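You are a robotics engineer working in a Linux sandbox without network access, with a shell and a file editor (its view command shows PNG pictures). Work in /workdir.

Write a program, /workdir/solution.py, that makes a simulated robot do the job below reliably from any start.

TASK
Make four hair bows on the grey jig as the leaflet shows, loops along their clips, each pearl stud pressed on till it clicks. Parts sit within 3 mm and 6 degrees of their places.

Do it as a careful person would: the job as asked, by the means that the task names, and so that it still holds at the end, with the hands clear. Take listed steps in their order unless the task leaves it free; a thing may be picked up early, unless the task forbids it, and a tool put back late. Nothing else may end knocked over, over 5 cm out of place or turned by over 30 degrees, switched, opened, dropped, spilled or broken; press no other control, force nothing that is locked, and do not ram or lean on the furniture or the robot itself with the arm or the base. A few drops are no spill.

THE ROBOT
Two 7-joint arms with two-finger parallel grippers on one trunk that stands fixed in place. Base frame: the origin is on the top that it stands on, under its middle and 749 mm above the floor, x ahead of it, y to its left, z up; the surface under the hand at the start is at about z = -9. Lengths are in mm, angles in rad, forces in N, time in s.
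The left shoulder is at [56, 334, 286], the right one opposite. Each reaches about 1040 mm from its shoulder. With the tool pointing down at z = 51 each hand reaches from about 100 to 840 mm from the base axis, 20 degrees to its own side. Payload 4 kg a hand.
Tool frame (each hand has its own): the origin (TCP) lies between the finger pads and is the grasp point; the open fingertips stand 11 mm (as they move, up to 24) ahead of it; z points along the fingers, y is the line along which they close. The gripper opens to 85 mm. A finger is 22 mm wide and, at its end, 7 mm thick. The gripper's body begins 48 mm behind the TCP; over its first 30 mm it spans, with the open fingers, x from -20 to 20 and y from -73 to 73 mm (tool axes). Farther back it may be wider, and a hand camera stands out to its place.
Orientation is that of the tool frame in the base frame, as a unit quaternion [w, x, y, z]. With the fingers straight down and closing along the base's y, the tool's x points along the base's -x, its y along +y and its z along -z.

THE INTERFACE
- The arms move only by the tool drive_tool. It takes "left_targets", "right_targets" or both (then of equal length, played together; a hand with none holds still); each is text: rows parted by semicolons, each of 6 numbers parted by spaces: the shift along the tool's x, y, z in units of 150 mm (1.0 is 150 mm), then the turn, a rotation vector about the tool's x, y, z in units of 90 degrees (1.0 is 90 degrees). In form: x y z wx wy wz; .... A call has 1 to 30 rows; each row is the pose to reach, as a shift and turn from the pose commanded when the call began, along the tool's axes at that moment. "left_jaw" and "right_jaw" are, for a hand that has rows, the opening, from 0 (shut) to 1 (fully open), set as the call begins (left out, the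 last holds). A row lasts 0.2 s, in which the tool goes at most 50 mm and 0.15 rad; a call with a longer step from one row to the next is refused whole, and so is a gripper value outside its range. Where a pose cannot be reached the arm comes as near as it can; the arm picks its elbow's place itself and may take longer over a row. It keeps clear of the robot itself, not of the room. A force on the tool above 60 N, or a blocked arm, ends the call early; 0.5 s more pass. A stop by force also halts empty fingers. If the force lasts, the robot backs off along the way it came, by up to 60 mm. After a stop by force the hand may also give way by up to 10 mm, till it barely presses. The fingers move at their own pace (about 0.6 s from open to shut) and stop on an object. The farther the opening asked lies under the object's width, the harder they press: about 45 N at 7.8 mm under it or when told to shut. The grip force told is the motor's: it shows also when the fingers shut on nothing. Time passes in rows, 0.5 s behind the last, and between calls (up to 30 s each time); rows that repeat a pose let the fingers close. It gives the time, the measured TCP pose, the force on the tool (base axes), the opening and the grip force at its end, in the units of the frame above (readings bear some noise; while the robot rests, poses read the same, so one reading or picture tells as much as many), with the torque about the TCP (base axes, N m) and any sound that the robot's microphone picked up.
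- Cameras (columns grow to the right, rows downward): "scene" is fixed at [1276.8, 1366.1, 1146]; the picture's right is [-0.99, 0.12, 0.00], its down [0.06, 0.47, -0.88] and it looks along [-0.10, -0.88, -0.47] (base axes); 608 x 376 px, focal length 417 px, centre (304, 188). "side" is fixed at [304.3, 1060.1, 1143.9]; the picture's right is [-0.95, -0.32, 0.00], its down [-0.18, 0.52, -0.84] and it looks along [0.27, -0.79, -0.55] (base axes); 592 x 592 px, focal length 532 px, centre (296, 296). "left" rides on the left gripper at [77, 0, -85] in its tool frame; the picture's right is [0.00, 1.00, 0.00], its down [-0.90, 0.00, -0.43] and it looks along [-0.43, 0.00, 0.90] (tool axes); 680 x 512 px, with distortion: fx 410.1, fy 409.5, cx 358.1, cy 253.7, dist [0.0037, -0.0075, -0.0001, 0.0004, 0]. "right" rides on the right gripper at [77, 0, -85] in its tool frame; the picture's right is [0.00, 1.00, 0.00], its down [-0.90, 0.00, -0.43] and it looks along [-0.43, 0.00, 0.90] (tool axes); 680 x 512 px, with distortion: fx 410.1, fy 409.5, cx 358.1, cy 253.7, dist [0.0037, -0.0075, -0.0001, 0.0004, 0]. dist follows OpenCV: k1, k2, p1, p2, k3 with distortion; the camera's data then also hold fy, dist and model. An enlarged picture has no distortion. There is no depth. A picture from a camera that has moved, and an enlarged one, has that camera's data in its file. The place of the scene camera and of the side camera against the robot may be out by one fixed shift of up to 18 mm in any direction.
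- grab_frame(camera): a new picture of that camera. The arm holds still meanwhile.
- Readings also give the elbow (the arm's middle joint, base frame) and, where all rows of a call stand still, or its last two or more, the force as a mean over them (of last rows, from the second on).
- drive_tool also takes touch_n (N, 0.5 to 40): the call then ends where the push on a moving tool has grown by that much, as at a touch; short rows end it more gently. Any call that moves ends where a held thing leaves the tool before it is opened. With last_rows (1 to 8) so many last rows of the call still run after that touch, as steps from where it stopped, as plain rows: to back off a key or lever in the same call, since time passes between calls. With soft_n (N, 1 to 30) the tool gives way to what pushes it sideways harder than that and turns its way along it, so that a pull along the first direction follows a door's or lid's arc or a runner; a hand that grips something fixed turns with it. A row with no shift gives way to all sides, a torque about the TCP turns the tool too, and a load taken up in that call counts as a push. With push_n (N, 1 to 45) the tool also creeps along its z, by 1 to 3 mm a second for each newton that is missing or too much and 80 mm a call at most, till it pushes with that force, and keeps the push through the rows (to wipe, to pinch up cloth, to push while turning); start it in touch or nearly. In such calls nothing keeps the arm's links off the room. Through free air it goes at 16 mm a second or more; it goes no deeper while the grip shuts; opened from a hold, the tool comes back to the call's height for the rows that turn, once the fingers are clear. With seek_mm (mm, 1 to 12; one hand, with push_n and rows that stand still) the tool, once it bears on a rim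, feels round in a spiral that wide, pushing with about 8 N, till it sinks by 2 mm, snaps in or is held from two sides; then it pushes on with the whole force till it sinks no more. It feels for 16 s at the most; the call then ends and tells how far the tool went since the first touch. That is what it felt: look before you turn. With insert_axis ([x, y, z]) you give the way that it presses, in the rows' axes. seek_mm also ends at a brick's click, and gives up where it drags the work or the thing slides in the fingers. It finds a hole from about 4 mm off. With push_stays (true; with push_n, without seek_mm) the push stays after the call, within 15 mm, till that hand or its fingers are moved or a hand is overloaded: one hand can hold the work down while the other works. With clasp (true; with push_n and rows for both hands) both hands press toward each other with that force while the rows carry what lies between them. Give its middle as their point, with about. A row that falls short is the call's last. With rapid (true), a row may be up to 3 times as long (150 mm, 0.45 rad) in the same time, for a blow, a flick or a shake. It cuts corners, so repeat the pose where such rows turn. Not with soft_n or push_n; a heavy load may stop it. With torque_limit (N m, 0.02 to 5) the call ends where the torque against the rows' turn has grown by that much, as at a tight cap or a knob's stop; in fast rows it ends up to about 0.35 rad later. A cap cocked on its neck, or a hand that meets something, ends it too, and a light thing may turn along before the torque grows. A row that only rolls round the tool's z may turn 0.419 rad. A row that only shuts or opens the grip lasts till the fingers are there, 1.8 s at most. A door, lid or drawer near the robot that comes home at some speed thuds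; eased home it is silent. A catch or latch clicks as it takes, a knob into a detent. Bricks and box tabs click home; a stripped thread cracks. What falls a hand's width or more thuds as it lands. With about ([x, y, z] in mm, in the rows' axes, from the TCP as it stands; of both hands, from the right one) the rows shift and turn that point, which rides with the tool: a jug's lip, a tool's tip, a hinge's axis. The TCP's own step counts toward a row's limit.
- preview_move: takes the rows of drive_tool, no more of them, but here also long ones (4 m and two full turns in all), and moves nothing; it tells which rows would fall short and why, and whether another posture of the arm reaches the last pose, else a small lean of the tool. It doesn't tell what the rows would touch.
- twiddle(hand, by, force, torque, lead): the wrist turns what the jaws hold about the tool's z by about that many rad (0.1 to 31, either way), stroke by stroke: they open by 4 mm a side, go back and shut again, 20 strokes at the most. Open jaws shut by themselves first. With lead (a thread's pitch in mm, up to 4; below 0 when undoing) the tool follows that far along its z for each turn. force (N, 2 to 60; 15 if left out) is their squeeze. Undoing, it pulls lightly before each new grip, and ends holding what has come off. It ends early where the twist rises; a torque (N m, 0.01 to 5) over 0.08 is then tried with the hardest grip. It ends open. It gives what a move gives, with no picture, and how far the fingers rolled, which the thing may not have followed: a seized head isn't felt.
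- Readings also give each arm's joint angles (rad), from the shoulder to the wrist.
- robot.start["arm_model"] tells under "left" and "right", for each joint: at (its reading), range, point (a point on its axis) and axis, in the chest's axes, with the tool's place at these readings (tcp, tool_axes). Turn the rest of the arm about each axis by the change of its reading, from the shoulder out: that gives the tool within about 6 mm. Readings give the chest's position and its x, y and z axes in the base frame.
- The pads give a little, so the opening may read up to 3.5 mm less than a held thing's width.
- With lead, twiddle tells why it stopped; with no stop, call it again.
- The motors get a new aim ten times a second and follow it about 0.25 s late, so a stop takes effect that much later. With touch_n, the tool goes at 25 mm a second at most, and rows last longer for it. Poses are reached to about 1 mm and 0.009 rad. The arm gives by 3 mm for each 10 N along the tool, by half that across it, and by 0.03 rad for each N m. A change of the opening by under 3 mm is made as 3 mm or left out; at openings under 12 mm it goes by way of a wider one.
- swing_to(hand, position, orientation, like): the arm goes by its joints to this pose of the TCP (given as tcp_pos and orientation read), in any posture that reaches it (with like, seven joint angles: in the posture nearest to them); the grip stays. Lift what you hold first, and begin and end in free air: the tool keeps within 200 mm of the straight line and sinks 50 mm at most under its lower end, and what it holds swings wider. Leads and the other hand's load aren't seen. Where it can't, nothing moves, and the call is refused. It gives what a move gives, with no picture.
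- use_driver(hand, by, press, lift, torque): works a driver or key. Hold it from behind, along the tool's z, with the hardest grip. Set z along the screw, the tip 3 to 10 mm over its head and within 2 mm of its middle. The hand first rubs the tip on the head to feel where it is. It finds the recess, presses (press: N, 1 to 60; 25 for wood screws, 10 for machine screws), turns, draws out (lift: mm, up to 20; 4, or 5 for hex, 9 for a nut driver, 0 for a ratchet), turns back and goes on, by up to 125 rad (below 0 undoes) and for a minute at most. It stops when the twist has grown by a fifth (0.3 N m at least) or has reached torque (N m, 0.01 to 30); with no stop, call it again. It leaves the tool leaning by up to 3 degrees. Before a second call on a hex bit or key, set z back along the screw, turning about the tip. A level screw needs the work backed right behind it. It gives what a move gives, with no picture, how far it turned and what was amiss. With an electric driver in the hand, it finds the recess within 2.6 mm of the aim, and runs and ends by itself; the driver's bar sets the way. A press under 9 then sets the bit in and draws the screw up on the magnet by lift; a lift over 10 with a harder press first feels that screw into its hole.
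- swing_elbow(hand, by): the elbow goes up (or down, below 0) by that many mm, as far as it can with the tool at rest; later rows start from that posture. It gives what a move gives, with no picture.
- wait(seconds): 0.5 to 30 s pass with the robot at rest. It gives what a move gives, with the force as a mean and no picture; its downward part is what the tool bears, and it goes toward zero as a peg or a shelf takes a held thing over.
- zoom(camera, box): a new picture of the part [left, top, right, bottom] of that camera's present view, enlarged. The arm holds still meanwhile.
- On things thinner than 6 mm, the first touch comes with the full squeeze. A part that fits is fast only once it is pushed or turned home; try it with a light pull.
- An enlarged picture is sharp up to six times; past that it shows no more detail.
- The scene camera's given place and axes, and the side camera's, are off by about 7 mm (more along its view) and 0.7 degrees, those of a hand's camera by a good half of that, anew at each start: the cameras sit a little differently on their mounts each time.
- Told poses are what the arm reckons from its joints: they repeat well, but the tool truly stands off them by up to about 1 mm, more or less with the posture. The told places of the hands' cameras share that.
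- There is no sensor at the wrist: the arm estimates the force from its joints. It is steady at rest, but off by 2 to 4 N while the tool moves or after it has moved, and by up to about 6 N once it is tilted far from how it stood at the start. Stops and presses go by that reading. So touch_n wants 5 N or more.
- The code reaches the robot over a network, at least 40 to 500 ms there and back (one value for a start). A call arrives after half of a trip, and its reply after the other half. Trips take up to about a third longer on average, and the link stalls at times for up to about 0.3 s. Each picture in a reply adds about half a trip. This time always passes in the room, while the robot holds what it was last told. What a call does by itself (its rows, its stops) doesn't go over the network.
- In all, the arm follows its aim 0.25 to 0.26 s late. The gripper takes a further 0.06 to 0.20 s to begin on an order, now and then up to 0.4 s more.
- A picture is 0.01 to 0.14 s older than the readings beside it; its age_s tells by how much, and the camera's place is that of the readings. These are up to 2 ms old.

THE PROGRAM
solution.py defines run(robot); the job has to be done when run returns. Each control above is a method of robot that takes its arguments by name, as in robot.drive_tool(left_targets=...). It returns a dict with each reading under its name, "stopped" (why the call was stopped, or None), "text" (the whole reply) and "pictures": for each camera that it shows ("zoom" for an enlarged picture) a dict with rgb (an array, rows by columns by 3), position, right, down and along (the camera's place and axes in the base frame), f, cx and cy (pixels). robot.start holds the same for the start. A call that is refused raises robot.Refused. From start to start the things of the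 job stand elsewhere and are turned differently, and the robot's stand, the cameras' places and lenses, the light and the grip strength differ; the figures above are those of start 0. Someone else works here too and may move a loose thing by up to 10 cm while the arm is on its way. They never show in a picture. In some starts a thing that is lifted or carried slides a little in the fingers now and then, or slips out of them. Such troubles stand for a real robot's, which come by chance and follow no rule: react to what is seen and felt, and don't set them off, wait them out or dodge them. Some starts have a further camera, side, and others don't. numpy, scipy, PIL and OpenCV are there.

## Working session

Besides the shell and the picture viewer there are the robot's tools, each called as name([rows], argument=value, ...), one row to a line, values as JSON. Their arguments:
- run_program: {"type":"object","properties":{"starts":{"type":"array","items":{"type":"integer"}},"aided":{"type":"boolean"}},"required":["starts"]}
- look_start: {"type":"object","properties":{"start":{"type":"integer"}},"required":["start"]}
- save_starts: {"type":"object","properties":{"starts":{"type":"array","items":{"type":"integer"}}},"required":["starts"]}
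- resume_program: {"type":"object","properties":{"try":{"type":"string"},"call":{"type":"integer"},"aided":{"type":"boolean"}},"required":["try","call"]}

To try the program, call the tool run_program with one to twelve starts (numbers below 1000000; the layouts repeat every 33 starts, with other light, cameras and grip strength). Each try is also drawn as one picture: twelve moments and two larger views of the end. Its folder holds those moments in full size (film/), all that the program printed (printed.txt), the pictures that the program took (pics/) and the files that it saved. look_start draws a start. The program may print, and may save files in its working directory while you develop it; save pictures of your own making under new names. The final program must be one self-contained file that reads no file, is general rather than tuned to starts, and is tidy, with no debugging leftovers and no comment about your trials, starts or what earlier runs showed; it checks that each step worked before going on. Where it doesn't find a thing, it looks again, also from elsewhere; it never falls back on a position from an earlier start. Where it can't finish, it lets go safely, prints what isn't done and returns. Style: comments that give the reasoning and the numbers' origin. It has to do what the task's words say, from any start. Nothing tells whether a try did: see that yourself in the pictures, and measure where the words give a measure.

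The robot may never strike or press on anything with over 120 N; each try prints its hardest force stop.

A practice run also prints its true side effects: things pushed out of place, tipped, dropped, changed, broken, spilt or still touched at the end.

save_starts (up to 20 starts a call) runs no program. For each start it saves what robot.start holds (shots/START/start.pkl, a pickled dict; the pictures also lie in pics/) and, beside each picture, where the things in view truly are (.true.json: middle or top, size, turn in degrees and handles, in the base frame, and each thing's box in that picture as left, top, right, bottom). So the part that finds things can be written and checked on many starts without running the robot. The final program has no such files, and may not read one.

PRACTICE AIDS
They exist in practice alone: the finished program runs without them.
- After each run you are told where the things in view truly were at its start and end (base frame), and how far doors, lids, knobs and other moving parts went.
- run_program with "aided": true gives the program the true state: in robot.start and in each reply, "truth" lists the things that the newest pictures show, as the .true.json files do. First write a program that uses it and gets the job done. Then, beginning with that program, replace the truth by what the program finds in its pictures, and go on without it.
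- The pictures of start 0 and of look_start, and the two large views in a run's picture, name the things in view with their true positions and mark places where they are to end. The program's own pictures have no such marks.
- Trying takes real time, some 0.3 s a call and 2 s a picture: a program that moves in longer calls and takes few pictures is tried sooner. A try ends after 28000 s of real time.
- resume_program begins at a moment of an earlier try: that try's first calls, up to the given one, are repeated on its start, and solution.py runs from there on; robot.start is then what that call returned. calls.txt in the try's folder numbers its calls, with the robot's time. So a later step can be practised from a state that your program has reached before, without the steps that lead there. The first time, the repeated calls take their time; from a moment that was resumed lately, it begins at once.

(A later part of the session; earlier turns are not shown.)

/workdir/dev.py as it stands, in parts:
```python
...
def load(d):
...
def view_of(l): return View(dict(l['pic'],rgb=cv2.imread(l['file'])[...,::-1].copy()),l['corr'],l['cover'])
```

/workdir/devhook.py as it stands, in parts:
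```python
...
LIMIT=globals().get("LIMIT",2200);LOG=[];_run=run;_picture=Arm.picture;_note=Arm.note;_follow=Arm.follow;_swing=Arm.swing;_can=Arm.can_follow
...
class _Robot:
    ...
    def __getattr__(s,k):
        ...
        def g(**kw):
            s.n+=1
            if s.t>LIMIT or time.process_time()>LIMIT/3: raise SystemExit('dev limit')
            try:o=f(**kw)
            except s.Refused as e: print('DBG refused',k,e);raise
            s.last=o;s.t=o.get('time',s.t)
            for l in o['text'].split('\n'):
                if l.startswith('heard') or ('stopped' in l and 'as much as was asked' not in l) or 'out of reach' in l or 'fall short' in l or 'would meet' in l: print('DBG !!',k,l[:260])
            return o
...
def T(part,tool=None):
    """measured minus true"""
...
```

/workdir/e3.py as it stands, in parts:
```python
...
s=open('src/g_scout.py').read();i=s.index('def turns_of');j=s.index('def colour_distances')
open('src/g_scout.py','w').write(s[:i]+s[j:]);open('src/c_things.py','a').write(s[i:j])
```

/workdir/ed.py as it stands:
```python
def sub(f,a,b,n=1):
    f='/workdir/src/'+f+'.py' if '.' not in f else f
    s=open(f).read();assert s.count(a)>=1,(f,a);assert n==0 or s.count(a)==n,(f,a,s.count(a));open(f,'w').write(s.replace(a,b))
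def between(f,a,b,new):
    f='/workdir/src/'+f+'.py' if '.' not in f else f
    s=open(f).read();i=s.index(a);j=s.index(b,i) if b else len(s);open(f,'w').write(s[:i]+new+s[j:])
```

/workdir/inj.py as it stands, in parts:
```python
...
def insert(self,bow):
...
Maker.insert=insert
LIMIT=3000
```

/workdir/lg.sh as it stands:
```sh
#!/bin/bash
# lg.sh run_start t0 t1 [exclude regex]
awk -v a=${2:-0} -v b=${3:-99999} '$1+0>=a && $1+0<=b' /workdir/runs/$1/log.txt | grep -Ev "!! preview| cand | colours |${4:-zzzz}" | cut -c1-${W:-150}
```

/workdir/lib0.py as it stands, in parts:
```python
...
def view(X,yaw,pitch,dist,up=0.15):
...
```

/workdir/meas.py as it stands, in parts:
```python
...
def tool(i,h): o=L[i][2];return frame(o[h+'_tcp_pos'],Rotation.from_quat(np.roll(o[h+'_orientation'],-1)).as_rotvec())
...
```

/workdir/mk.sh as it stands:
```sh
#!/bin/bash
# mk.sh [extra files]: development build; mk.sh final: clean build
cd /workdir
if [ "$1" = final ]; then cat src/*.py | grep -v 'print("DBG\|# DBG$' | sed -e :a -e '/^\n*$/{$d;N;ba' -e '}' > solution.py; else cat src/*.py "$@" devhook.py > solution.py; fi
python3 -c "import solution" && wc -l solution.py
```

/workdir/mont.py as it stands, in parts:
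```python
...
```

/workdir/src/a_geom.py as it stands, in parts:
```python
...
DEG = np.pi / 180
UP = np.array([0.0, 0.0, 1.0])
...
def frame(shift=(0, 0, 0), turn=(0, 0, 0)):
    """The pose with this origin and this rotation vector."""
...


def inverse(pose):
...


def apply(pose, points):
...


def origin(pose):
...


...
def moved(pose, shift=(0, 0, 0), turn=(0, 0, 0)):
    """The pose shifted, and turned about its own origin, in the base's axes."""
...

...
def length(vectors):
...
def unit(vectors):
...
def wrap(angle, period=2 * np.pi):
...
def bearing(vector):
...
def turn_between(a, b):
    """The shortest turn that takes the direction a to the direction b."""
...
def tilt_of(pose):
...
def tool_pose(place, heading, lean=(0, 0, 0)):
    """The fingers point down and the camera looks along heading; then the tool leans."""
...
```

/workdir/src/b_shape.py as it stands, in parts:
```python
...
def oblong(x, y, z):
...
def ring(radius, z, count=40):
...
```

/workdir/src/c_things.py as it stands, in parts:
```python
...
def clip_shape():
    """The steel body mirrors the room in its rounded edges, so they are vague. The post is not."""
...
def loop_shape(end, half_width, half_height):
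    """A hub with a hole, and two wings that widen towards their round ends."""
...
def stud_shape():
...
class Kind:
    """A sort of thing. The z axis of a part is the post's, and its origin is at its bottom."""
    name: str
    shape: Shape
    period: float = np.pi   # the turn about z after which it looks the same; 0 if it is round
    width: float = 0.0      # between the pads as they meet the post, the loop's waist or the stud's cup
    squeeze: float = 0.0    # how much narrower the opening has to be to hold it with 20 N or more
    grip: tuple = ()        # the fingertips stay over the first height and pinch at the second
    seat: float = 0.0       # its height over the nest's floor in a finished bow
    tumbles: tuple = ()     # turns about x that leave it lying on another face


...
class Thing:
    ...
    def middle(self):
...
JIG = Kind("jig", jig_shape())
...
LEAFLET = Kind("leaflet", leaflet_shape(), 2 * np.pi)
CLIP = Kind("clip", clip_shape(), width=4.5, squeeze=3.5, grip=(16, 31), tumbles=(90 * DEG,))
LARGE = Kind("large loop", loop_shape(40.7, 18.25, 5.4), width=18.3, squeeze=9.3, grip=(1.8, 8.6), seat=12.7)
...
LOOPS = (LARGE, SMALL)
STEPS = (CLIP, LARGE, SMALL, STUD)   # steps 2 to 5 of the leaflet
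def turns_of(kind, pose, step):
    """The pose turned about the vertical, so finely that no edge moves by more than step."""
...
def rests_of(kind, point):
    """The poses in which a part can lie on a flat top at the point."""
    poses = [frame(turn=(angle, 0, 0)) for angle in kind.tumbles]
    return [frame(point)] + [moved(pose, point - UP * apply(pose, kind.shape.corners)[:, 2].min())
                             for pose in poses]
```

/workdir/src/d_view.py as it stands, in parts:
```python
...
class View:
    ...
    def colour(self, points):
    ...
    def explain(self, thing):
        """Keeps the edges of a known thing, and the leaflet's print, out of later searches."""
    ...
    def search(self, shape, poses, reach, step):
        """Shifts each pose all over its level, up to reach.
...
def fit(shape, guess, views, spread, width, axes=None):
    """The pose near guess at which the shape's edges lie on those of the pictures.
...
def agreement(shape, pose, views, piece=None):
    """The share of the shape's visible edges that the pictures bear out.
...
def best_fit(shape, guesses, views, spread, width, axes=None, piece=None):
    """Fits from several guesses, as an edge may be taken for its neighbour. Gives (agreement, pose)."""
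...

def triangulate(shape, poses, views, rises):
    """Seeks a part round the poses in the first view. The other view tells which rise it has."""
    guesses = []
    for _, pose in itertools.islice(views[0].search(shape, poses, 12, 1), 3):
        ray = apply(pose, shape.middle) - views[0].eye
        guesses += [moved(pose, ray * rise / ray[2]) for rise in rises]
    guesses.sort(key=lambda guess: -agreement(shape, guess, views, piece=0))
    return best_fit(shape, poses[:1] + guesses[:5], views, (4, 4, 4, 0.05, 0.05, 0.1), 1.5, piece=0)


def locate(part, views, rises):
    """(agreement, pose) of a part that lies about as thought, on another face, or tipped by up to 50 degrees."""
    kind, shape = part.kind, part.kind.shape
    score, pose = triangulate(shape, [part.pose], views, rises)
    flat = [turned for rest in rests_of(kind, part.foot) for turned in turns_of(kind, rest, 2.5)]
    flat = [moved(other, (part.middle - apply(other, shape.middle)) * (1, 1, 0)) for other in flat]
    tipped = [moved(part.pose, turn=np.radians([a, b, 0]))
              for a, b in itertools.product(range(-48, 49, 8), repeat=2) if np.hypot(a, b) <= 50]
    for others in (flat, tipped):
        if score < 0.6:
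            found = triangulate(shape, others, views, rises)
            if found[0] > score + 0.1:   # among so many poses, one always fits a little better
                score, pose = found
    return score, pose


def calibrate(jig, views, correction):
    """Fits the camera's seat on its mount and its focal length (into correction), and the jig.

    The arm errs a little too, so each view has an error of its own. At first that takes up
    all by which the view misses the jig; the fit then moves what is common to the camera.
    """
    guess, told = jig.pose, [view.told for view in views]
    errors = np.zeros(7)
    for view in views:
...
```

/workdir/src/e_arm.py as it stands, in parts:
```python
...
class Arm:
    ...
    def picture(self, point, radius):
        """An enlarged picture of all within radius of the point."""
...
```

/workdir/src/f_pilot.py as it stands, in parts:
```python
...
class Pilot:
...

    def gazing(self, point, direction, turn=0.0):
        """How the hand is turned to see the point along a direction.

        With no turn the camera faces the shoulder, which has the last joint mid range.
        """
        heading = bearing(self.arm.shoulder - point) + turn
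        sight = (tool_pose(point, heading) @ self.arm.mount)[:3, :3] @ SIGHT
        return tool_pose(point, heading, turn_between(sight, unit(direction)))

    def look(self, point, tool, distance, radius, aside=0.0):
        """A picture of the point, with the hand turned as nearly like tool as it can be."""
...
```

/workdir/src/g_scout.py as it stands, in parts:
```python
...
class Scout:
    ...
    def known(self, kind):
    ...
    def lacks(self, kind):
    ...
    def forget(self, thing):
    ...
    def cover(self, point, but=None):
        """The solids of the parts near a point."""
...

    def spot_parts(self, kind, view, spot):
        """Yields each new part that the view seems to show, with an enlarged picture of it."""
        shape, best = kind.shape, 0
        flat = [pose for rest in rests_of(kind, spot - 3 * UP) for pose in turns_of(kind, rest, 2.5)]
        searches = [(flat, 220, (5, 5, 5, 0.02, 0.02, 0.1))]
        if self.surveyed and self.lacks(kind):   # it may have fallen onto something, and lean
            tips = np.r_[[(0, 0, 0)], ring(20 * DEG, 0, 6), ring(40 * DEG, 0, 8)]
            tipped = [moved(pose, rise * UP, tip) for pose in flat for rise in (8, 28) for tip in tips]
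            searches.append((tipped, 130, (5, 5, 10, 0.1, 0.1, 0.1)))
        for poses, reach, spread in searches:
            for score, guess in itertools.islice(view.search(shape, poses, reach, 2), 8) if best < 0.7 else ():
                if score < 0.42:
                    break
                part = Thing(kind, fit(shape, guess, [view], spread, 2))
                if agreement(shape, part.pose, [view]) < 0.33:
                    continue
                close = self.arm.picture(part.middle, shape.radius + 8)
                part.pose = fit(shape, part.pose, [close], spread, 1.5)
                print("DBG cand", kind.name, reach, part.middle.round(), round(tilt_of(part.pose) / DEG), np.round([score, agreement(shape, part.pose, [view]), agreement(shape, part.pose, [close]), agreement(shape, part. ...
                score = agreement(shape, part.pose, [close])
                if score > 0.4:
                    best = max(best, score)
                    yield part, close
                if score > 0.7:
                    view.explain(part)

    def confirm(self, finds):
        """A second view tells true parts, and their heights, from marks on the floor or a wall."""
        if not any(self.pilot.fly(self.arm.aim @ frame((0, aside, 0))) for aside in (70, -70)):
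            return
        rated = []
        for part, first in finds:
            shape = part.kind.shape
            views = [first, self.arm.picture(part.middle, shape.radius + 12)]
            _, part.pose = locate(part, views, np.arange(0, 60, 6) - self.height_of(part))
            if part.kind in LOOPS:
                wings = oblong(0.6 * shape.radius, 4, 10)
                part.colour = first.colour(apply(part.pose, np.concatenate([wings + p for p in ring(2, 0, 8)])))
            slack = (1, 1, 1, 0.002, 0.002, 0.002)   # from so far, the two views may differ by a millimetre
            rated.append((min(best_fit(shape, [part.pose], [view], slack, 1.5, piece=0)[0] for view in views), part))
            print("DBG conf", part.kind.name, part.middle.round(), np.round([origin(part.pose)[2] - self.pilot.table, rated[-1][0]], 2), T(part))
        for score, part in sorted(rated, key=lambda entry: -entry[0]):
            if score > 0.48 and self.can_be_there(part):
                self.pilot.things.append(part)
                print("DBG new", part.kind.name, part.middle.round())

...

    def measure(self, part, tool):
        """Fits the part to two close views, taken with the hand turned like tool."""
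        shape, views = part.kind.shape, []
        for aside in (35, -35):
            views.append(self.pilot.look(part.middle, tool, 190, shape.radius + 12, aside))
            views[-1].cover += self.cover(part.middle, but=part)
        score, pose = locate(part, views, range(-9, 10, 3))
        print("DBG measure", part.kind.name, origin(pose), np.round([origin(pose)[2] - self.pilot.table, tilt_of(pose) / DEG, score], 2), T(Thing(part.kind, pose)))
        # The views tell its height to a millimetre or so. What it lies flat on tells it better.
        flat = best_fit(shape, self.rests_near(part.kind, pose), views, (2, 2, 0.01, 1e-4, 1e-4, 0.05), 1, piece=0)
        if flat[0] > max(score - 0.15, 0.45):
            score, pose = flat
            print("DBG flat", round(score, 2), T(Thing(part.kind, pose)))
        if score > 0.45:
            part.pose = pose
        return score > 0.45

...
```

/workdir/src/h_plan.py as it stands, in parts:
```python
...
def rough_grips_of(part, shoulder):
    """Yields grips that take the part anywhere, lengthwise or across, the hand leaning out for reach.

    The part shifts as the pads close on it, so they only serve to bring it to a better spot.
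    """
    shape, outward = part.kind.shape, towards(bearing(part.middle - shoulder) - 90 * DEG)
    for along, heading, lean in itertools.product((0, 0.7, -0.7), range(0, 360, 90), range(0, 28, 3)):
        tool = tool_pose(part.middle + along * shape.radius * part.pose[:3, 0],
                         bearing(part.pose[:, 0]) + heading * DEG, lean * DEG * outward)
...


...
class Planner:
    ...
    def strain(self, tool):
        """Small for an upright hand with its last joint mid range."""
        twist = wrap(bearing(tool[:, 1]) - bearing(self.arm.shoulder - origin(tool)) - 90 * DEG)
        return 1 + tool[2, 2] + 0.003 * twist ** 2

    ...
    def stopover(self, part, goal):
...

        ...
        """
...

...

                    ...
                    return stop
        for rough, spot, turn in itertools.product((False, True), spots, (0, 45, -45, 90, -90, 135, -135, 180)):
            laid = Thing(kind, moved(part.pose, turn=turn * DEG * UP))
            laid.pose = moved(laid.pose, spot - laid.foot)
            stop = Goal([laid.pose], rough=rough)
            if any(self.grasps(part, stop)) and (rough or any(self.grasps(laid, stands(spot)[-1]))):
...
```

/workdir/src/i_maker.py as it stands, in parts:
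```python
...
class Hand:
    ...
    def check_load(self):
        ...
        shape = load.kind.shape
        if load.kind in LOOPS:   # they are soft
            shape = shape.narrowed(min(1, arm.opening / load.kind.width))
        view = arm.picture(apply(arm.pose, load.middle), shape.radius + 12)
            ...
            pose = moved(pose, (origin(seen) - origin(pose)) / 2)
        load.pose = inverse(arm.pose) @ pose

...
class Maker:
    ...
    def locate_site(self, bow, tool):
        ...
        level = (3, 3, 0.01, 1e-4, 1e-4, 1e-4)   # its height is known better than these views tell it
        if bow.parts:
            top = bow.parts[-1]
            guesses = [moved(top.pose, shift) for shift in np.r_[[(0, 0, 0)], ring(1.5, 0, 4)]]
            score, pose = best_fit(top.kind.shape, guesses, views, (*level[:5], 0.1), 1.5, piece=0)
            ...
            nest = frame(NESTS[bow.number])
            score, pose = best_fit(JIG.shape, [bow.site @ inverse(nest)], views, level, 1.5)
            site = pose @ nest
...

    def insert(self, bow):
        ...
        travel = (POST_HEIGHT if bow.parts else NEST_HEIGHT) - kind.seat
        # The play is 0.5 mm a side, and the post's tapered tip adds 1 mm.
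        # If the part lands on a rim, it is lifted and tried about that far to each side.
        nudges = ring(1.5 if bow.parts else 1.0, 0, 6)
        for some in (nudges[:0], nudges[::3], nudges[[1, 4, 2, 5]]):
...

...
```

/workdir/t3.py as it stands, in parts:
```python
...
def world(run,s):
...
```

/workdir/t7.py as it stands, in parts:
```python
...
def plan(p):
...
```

```bash
cd /workdir && sed -n '/^class View/,/    def project/p;/    def explain/,/    def search/p' src/d_view.py; python3 - <<'E'
import pickle
tr,L=pickle.load(open('/workdir/runs/017_start13/log.pkl','rb'));last=None
for n,l in enumerate(L):
    j=[t['centre'] for t in l['truth'] if 'jig' in t['name']]
    if j and j!=last: print(n,l['t'],l['tag'],j);last=j
E
W=125 ./lg.sh 017_start13 272 364 "conf|new|gone|spot|swing|measure|flat|above" | head -16
```

```text
class View:
    """An enlarged picture of a hand camera."""

    def __init__(self, picture, correction, cover):
        self.rgb = np.asarray(picture["rgb"])
        self.told = camera_pose(picture)
        self.correction = correction  # the arm's own array, so a later calibration counts too
        self.cover = cover            # solids known to be in the way: the fingers and their load
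        self.unexplained = np.ones(self.rgb.shape[:2], np.float32)
        self.focal = picture["f"]
        self.centre = np.array([picture["cx"], picture["cy"]]) - 0.5  # told from a pixel's corner

    @property
    def pose(self):
        return self.told @ self.correction

    @property
    def eye(self):
        return origin(self.pose)

    @cached_property
    def products(self):
        return gradient_products(cv2.GaussianBlur(self.rgb.astype(np.float32), (0, 0), 1.0))

    @cached_property
    def grain(self):
        """The gradient that noise makes; most of any picture is plain surface."""
        return 0.1 + float(np.percentile(self.products[::4, ::4, ::2].sum(axis=2), 35)) ** 0.5

    def project(self, points):
    def explain(self, thing):
        """Keeps the edges of a known thing, and the leaflet's print, out of later searches."""
        shape = thing.kind.shape
        if thing.kind is LEAFLET:
            pixels = self.project(apply(thing.pose, shape.corners)).clip(-9999, 9999)
            cv2.fillConvexPoly(self.unexplained, cv2.convexHull(pixels.astype(np.int32)), 0)
        index = self.visible(shape, thing.pose)
        ends = shape.points[index, None] + shape.steps[index, None] * [[-0.5], [0.5]]
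        lines = self.project(apply(thing.pose, ends)).round().astype(np.int32)
        if len(lines):
            cv2.polylines(self.unexplained, list(lines), False, 0, 3)

    def edge_maps(self, cell):
        """For each of eight directions, where an edge is within about cell / 2 pixels.

        Gives the maps and their scale. Soft shadows drop out with the mean nearby, and
        print and other clutter by their edges in the crossing direction.
        """
        scale = min(1.0, 3 / cell)
        image, unexplained = (cv2.resize(full, None, fx=scale, fy=scale, interpolation=cv2.INTER_AREA)
                              for full in (self.rgb.astype(np.float32), self.unexplained))
        products = gradient_products(cv2.GaussianBlur(image, (0, 0), 0.7))
        maps = []
        for angle in np.arange(8) * np.pi / 8:
            steep = steepness(products, float(np.cos(angle)), float(np.sin(angle)))
            sharp = np.maximum(steep - cv2.blur(steep, (9, 9)) - 2 * self.grain, 0)
            maps.append(cv2.dilate(np.tanh(sharp / 4) * unexplained, np.ones((int(cell * scale) | 1,) * 2)))
        return [cv2.blur(maps[k] - 0.4 * maps[k - 4], (3, 3)) for k in range(8)], scale

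    def search(self, shape, poses, reach, step):
0 18.3 find_jig [[453.0, -79.0, 1.0]]
107 312.2 locate_site [[452.0, -79.0, 1.0]]
110 333.8 measure [[451.0, -79.0, 1.0]]
 277.9 #100 misfit [-0.27 -0.53  0.    0.    0.   -1.43]
 277.9 #100 ==== clip 2
 289.6 #102 grasp [ 793.12 -274.02   41.49] -179 [ 0.14 -6.  ] 13.5 [-3.24  0.   43.56]
 296.5 #103 shut 4.4 70.8 [-2.33  0.19 42.86]
 302.1 #105 site 2 [ 0.29 -0.54  0.  ] 0.83
 303.7 #106 load [ 0.2   0.01 -2.03 -0.09 -0.01  0.84] 0.82 4.4 T[ 2.7 -0.2 -3.1] yaw 0.5 tilt 0
 308.6 #106 down [0. 0.] [0.99 0.14 2.94] [0.  2.  1.5] 4.4
 313.7 #108 site 2 [-1.03 -0.44  0.  ] 0.85
 315.3 #109 load [-0.01  0.02  0.06  0.   -0.01 -0.02] 0.83 4.4 T[ 2.8 -0.4 -2.7] yaw 0.2 tilt 0
 319.8 #109 down [0. 0.] [0.83 0.05 2.98] [1.2 0.1 3.7] 4.4
 324.6 #109 down [1. 0.] [-0.45 -0.07  2.88] [-1.9  0.1  2.1] 4.4
 329.4 #109 down [-1.  0.] [ 0.3  -0.02  2.58] [-0.5 -0.8  1.7] 4.4
 335.3 #111 misfit [ 2.1   0.35  0.   -0.    0.   -0.45]
 335.3 #111 ==== clip 3
 347.9 #113 grasp [ 759.75 -327.21   38.06] 174 [-0. -0.] 13.5 [ 7.   -0.   40.23]
 354.9 #114 shut 4.4 70.7 [ 7.17  1.05 40.18]
```

```bash
cd /workdir && cat > t9.py <<'E'
from dev import *
R=[]
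for d in sorted(glob.glob('runs/01[67]_start*')):
    tr,L=load(d)
    for n,l in enumerate(L):
        if l['tag']=='check_load' and l['fits'] and l['fits'][0][0] in('CLIP','STUD'):
            k=globals()[l['fits'][0][0]];v=view_of(l);sh=k.shape;f=max(l['fits'],key=lambda f:f[2])
            c=[t for t in l['truth'] if k.name[:4] in t['name'] and 'board' not in t['name'] and length(t['centre']-apply(f[1],sh.middle))<10]
            if not c or c[0].get('tilt',0)>2: continue
            t=c[0];axes=tool_pose(UP,bearing(l['tool'][:,1])-90*DEG)[:3,:3];e0=(apply(f[1],sh.middle)-t['centre'])@axes
            ray=unit(apply(f[1],sh.middle)-v.eye)
            s,q=best_fit(sh,[moved(f[1],a*ray) for a in(0,-2,2,-4,4)],[v],(1,.3,2,.002,.005,.05),1.5,axes)
            e=(apply(q,sh.middle)-t['centre'])@axes;R.append([e0[0],e[0],(e0[0]+e[0])/2,e0[2],e[2],(e0[2]+e[2])/2,s-f[2],k is CLIP])
            if abs(e0[0])>1.9: print(d[5:],n,np.round(R[-1],2))
R=np.array(R,float)
for k in (0,1): print((R[:,-1]==k).sum(),R[R[:,-1]==k].mean(0),'\n',R[R[:,-1]==k].std(0),abs(R[R[:,-1]==k]).max(0))
E
python3 t9.py; W=125 ./lg.sh 017_start13 285 293 | grep -E "measure|flat|above"
```

```text
016_start1 117 [ 2.15  1.4   1.78 -1.92 -0.63 -1.27  0.02  1.  ]
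016_start1 125 [ 2.28  2.32  2.3  -0.74 -0.9  -0.82  0.    1.  ]
016_start1 133 [ 2.27  0.45  1.36 -4.11 -0.78 -2.44  0.15  1.  ]
017_start13 106 [ 2.35  1.33  1.84 -3.31 -1.45 -2.38  0.08  1.  ]
017_start13 109 [ 2.51  1.5   2.01 -2.98 -1.11 -2.04  0.07  1.  ]
31 [ 0.35  0.36  0.36 -0.78 -0.84 -0.81  0.01  0.  ] 
 [0.74 0.73 0.64 0.71 0.89 0.59 0.02 0.  ] [1.81 1.86 1.84 2.46 2.73 2.02 0.07 0.  ]
55 [ 0.36  0.53  0.44 -0.3  -0.53 -0.42  0.02  1.  ] 
 [0.81 0.74 0.68 1.32 1.1  1.06 0.03 0.  ] [2.51 2.32 2.3  4.11 3.16 3.18 0.15 1.  ]
 291.9 #103 above [-0.3  -0.26 -0.  ] 0.77
```

```bash
cd /workdir && cat > e5.py <<'E'
from ed import *
between('c_things','CLIP = Kind','LOOPS =','''CLIP = Kind("clip", clip_shape(), width=4.5, squeeze=3.5, grip=(16, 31), tumbles=(90,))
LARGE = Kind("large loop", loop_shape(40.7, 18.25, 5.4),
             width=18.3, squeeze=9.3, grip=(1.8, 8.6), seat=12.7, tumbles=(90,))
SMALL = Kind("small loop", loop_shape(27.6, 12.6, 5.0),
             width=17.2, squeeze=8.2, grip=(1.8, 8.6), seat=23.1, tumbles=(90,))
STUD = Kind("stud", stud_shape(), 0, width=16, squeeze=5, grip=(1.8, 8.6), seat=33.5, tumbles=(90, 120))
''')
sub('c_things','# turns about x that leave','# turns about x, in degrees, that leave')
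sub('c_things','frame(turn=(angle, 0, 0))','frame(turn=(angle * DEG, 0, 0))')
sub('d_view','def triangulate(shape, poses, views, rises):','def triangulate(shape, poses, views, rises, reach):')
sub('d_view','search(shape, poses, 12, 1)','search(shape, poses, reach, 1)')
sub('d_view','triangulate(shape, [part.pose], views, rises)','triangulate(shape, [part.pose], views, rises, 12)')
between('d_view','    flat = [turned for rest','def calibrate','''    for tipped in (False, True):
        if score > 0.68:
            break
        if tipped:
            others = [moved(pose, turn=np.radians([a, b, 0]))
                      for a, b in itertools.product(range(-48, 49, 8), repeat=2) if np.hypot(a, b) <= 50]
        else:
            others = [other for rest in rests_of(kind, part.foot) for other in turns_of(kind, rest, 2.5)]
        others = [moved(other, (part.middle - apply(other, shape.middle)) * (1, 1, 0)) for other in others]
        found = triangulate(shape, others, views, rises, 22)
        if found[0] > score + 0.08:   # among so many poses, one always fits a little better
            score, pose = found
    return score, pose


''')
sub('g_scout','''        flat = [pose for rest in rests_of(kind, spot - 3 * UP) for pose in turns_of(kind, rest, 2.5)]
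        searches = [(flat, 220, (5, 5, 5, 0.02, 0.02, 0.1))]
        if self.surveyed and self.lacks(kind):   # it may have fallen onto something, and lean
            tips = np.r_[[(0, 0, 0)], ring(20 * DEG, 0, 6), ring(40 * DEG, 0, 8)]
            tipped = [moved(pose, rise * UP, tip) for pose in flat for rise in (8, 28) for tip in tips]
            searches.append((tipped, 130, (5, 5, 10, 0.1, 0.1, 0.1)))
''','''        faces = [turns_of(kind, rest, 2.5) for rest in rests_of(kind, spot - 3 * UP)]
        usual, flat = sum(faces[:1 if kind in LOOPS else 2], []), (5, 5, 5, 0.02, 0.02, 0.1)
        searches = [(usual, 220, flat)]
        if self.surveyed and self.lacks(kind):   # it may have fallen, and stand on edge or lean on something
            tips = np.r_[ring(20 * DEG, 0, 6), ring(40 * DEG, 0, 8)]
            rises = (0, 14, 30, 45) if length(spot - self.jig.middle) < 200 else (0,)
            searches = [([moved(pose, rise * UP) for pose in sum(faces, []) for rise in rises], 220, flat),
                        ([moved(pose, (rise + 5) * UP, tip) for pose in usual for rise in rises for tip in tips],
                         130, (5, 5, 10, 0.1, 0.1, 0.1))]
''')
sub('g_scout','''                wings = oblong(0.6 * shape.radius, 4, 10)
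                part.colour = first.colour(apply(part.pose, np.concatenate([wings + p for p in ring(2, 0, 8)])))''','''                # The wings are open at their edges, so of a loop on edge only the hub tells.
                places = oblong(0.6 * shape.radius, 4, 10) if tilt_of(part.pose) < 1 else ring(2, 5, 4)
                part.colour = first.colour(apply(part.pose, np.concatenate([places + p for p in ring(2, 0, 8)])))''')
between('g_scout','    def measure(self','        print("DBG measure"','''    def measure(self, part, tool):
        """Fits the part to two close views, taken with the hand turned like tool.

        Unless they plainly show it upright, two more are taken across the first ones.
        """
        shape, views = part.kind.shape, []
        twist = self.pilot.twist(tool)
        across = self.pilot.gazing(part.middle, -UP, twist - np.copysign(90 * DEG, twist))
        for stance, margin in ((tool, 12), (across, 24)):
            for aside in (35, -35):
                views.insert(0, self.pilot.look(part.middle, stance, 190, shape.radius + margin, aside))
                views[0].cover += self.cover(part.middle, but=part)
            score, pose = locate(part, views, range(-12, 13, 3))
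            if score > 0.65 and tilt_of(pose) < 0.1:
                break
''')
sub('g_scout','print("DBG measure", part.kind.name,','print("DBG measure", part.kind.name, len(views),')
sub('f_pilot','''    def gazing(self''','''    def twist(self, tool):
        """About how far the last joint is from the middle of its range."""
        return wrap(bearing(tool[:, 1]) - bearing(self.arm.shoulder - origin(tool)) - 90 * DEG)

    def gazing(self''')
sub('h_plan','''        twist = wrap(bearing(tool[:, 1]) - bearing(self.arm.shoulder - origin(tool)) - 90 * DEG)
        return 1 + tool[2, 2] + 0.003 * twist ** 2''','''        return 1 + tool[2, 2] + 0.003 * self.pilot.twist(tool) ** 2''')
sub('h_plan','range(0, 28, 3)','range(-18, 28, 3)')
sub('h_plan','the hand leaning out for reach.','the hand leaning for reach or room.')
sub('h_plan','''            laid = Thing(kind, moved(part.pose, turn=turn * DEG * UP))
            laid.pose = moved(laid.pose, spot - laid.foot)
''','''            laid = Thing(kind, moved(tipped if rough and topples else part.pose, turn=turn * DEG * UP))
            laid.pose = moved(laid.pose, spot - laid.foot + (7 * UP if rough and topples else 0))
''')
sub('h_plan','''        for rough, spot, turn in''','''        # A loop on edge or a stud on its pearl is let go aslant, a finger's thickness high, to topple back.
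        topples = tilt_of(part.pose) > (60 if kind in LOOPS else 105) * DEG
        tipped = moved(part.pose, turn=35 * DEG * unit(turn_between(part.pose[:3, 2], UP)))
        for rough, spot, turn in''')
between('i_maker','        if load.kind in LOOPS:\n            # A loop\'s two','        load.pose = inverse','''        # Its size in the picture tells where it is along the line of sight about as well as the grip did.
        guesses = [moved(pose, far * unit(origin(pose) - view.eye)) for far in (0, -2, 2, -4, 4)]
        _, seen = best_fit(shape, guesses, [view], (1, *spread[1:]), 1.5, axes)
        pose = moved(pose, (origin(seen) - origin(pose)) / 2)
''')
sub('i_maker','ring(1.5 if bow.parts else 1.0, 0, 6)','ring(1.5, 0, 6)')
sub('i_maker',"and the post's tapered tip adds 1 mm.","and the nest's chamfer or the post's tip adds 1 mm.")
sub('i_maker','''            score, pose = best_fit(JIG.shape, [bow.site @ inverse(nest)], views, level, 1.5)''','''            guesses = [moved(bow.site @ inverse(nest), shift) for shift in shifts]
            score, pose = best_fit(JIG.shape, guesses, views, level, 1.5)''')
sub('i_maker','''for shift in np.r_[[(0, 0, 0)], ring(1.5, 0, 4)]]''','for shift in shifts]')
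sub('i_maker','''        if bow.parts:
            top = bow''','''        shifts = np.r_[[(0, 0, 0)], ring(2, 0, 6)]
        if bow.parts:
            top = bow''')
sub('/workdir/devhook.py','time.process_time()>LIMIT/3','time.process_time()>LIMIT*.8')
E
python3 e5.py && ./mk.sh && cat > t10.py <<'E'
from t3 import *
def rescan(run,s,n,kind):
    m=world(run,s);tr,L=load(f'runs/{run}_start{s}');sc=m.scout;sc.surveyed=True
    while L[n]['tag']!='overlook': n+=1
    l=L[n];v=view_of(l)
    for k in STEPS:
        for p in sc.known(k): sc.forget(p)
    for t in l['truth']:
        for k in STEPS:
            if k.name.split()[0] in t['name'] and 'board' not in t['name']:
                if t.get('tilt',0)>5: print('true',t['centre'],t['tilt'],'spot',l['point'].round());continue
                p=frame(turn=t['yaw']*DEG*UP);m.pilot.things.append(Thing(k,moved(p,t['centre']-apply(p,k.shape.middle))))
    for t in m.pilot.things: v.explain(t)
    m.arm.picture=lambda *a:v;t0=time.time()
    list(sc.spot_parts(kind,v,l['point']));print(n,round(time.time()-t0))
import dev;dev.T=lambda *a:''
if __name__=='__main__':
    rescan('017',7,247,SMALL);rescan('017',13,234,SMALL)
E
python3 t10.py; cat > t11.py <<'E'
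from t7 import *
z=m.pilot.table;J=m.scout.jig.pose
plan(Thing(SMALL,J@rests_of(SMALL,np.array((0,0,0.)))[1]));plan(Thing(LARGE,J@rests_of(LARGE,np.array((0,0,0.)))[1]));plan(Thing(STUD,rests_of(STUD,np.array((475,200,z)))[2]))
E
python3 t11.py
```

```text
1862 solution.py
true [376.0, -53.0, 49.0] 36 spot [372. -50.  -0.]
248 29
true [465.0, -113.0, 19.0] 90 spot [ 454. -127.   -2.]
DBG cand small loop 220 [ 464. -113.   20.] 89 [0.59 0.68 0.68 0.81] 
DBG cand small loop 220 [ 464. -112.    9.] 90 [0.55 0.65 0.65 0.73] 
235 30
small loop [476.   6.  22.] 534 -180 0 [10.4 19.4] [-0.  -5.2 13.2] stop [211. 194.  18.] 0.0 True 0.5
large loop [476.   6.  27.] 534 -180 0 [10.4 19.4] [-0.  -5.2  7.5] stop [211. 194.  23.] 0.0 True 0.3
stud [475. 193.   1.] 667 -90 12 [16.5 25.5] [ 7.6  0.3 19.4] stop [472.  18.  24.] 0.0 True 7.6
```

```bash
cd /workdir && python3 - <<'E'
from dev import *
tr,L=load('runs/017_start7');l=L[248];v=view_of(l);sh=SMALL.shape
for sg in (1,-1):
    p=frame(turn=132*DEG*UP)@frame(turn=(0,sg*36*DEG,0));p=moved(p,np.array([376,-53,49])-apply(p,sh.middle))
    q=fit(sh,p,[v],(5,5,10,.1,.1,.1),2);print(sg,[(round(s,2),apply(g,sh.middle).round()) for s,g in itertools.islice(v.search(sh,[p],130,2),2)],agreement(sh,q,[v]))
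tips = np.r_[ring(20 * DEG, 0, 6), ring(40 * DEG, 0, 8)]
P=[moved(p,(r+5)*UP,t) for p in turns_of(SMALL,frame(l['point']-3*UP),2.5) for r in (30,45) for t in tips]
for s,g in itertools.islice(v.search(sh,P,130,2),6):
    q=fit(sh,g,[v],(5,5,10,.1,.1,.1),2);print(round(s,2),apply(g,sh.middle).round(),round(agreement(sh,q,[v]),2),round(tilt_of(q)/DEG))
E
python3 multi.py 400 1 017_start7:248:small
```

```text
1 [(0.6, array([378., -57.,  49.])), (0.53, array([422.,   3.,  49.]))] 0.33249558178521676
-1 [(0.71, array([374., -53.,  49.])), (0.55, array([ 444., -121.,   49.]))] 0.7465003928887538
0.72 [374. -52.  51.] 0.74 36
0.58 [248.  48.  36.] 0.45 38
0.56 [ 446. -124.   36.] 0.21 40
0.56 [380. -58.  51.] 0.42 38
0.56 [496. -73.  52.] 0.33 20
0.52 [ 450. -128.   36.] 0.3 41
017_start7:248:small {'centre': [376.0, -53.0, 49.0], 'yaw': 132.0, 'tilt': 36}
```

View /workdir/tmp/m.png

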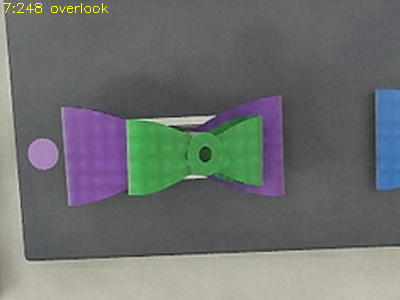

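```bash
cd /workdir && cat > e6.py <<'E'
from ed import *
between('g_scout','    def spot_parts(self','    def confirm','''    def spot_parts(self, kind, view, spot):
        """The new parts that the view seems to show. For one that has gone missing, it looks harder."""
        faces = [turns_of(kind, rest, 2.5) for rest in rests_of(kind, spot - 3 * UP)]
        usual = sum(faces[:1 if kind in LOOPS else 2], [])
        if not (self.surveyed and self.lacks(kind)):
            return list(self.candidates(kind, view, usual, 220, 0.02))
        # It may have fallen onto the jig or a bow, and stand on edge or lean there.
        rises = (0, 14, 30, 45) if length(spot - self.jig.middle) < 200 else (0,)
        level = [moved(pose, rise * UP) for pose in sum(faces, []) for rise in rises]
        finds = list(self.candidates(kind, view, level, 220, 0.02))
        if all(score < 0.7 for score, _, _ in finds):
            if kind in LOOPS:   # its edges may lie over those of the bow beneath
                view = self.arm.picture(spot, 165)
                for thing in self.pilot.things:
                    if thing.kind is kind or not thing.mounted:
                        view.explain(thing)
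            tips = np.r_[ring(20 * DEG, 0, 6), ring(40 * DEG, 0, 8)]
            tipped = [moved(pose, (rise + 5) * UP, tip) for pose in usual for rise in rises for tip in tips]
            finds += self.candidates(kind, view, tipped, 130, 0.1)
        return finds

    def candidates(self, kind, view, poses, reach, tilt):
        """Yields (agreement, part, enlarged picture) for parts that lie about like one of the poses."""
        shape, spread = kind.shape, (5, 5, 6, tilt, tilt, 0.1)
        for score, guess in itertools.islice(view.search(shape, poses, reach, 2), 8):
            if score < 0.42:
                break
            part = Thing(kind, fit(shape, guess, [view], spread, 2))
            if agreement(shape, part.pose, [view]) < 0.33:
                continue
            close = self.arm.picture(part.middle, shape.radius + 8)
            part.pose = fit(shape, part.pose, [close], spread, 1.5)
            print("DBG cand", kind.name, reach, part.middle.round(), round(tilt_of(part.pose) / DEG), np.round([score, agreement(shape, part.pose, [view]), agreement(shape, part.pose, [close]), agreement(shape, part.pose, [close], piece=0)], 2), T(part))
            score = agreement(shape, part.pose, [close])
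            if score > 0.4:
                yield score, part, close
            if score > 0.7:
                view.explain(part)

''')
sub('g_scout','for part, first in finds:','for _, part, first in finds:')
E
python3 e6.py && sed -i 's/^LIMIT=3000/LIMIT=3500/' inj.py && ./mk.sh inj.py && cat runs/01[67]_start*/log.txt | grep " conf " | sed -E 's/.*conf ([a-z]+).*\] \[ *[-0-9.]+ +([0-9.]+) *\] ?(T.)?.*/\1 \2 \3/' | awk '$3!="T["{n[$1]++; if($2>0.48)h[$1]=h[$1]" "$2} END{for(k in n) print k,n[k],h[k]}' | cut -c1-200
```

```text
1889 solution.py
clip 119 
small 2 
stud 40  0.91 0.89 0.86 0.85 0.87 0.9 0.84 0.55 0.49 0.9 0.52 0.9
```

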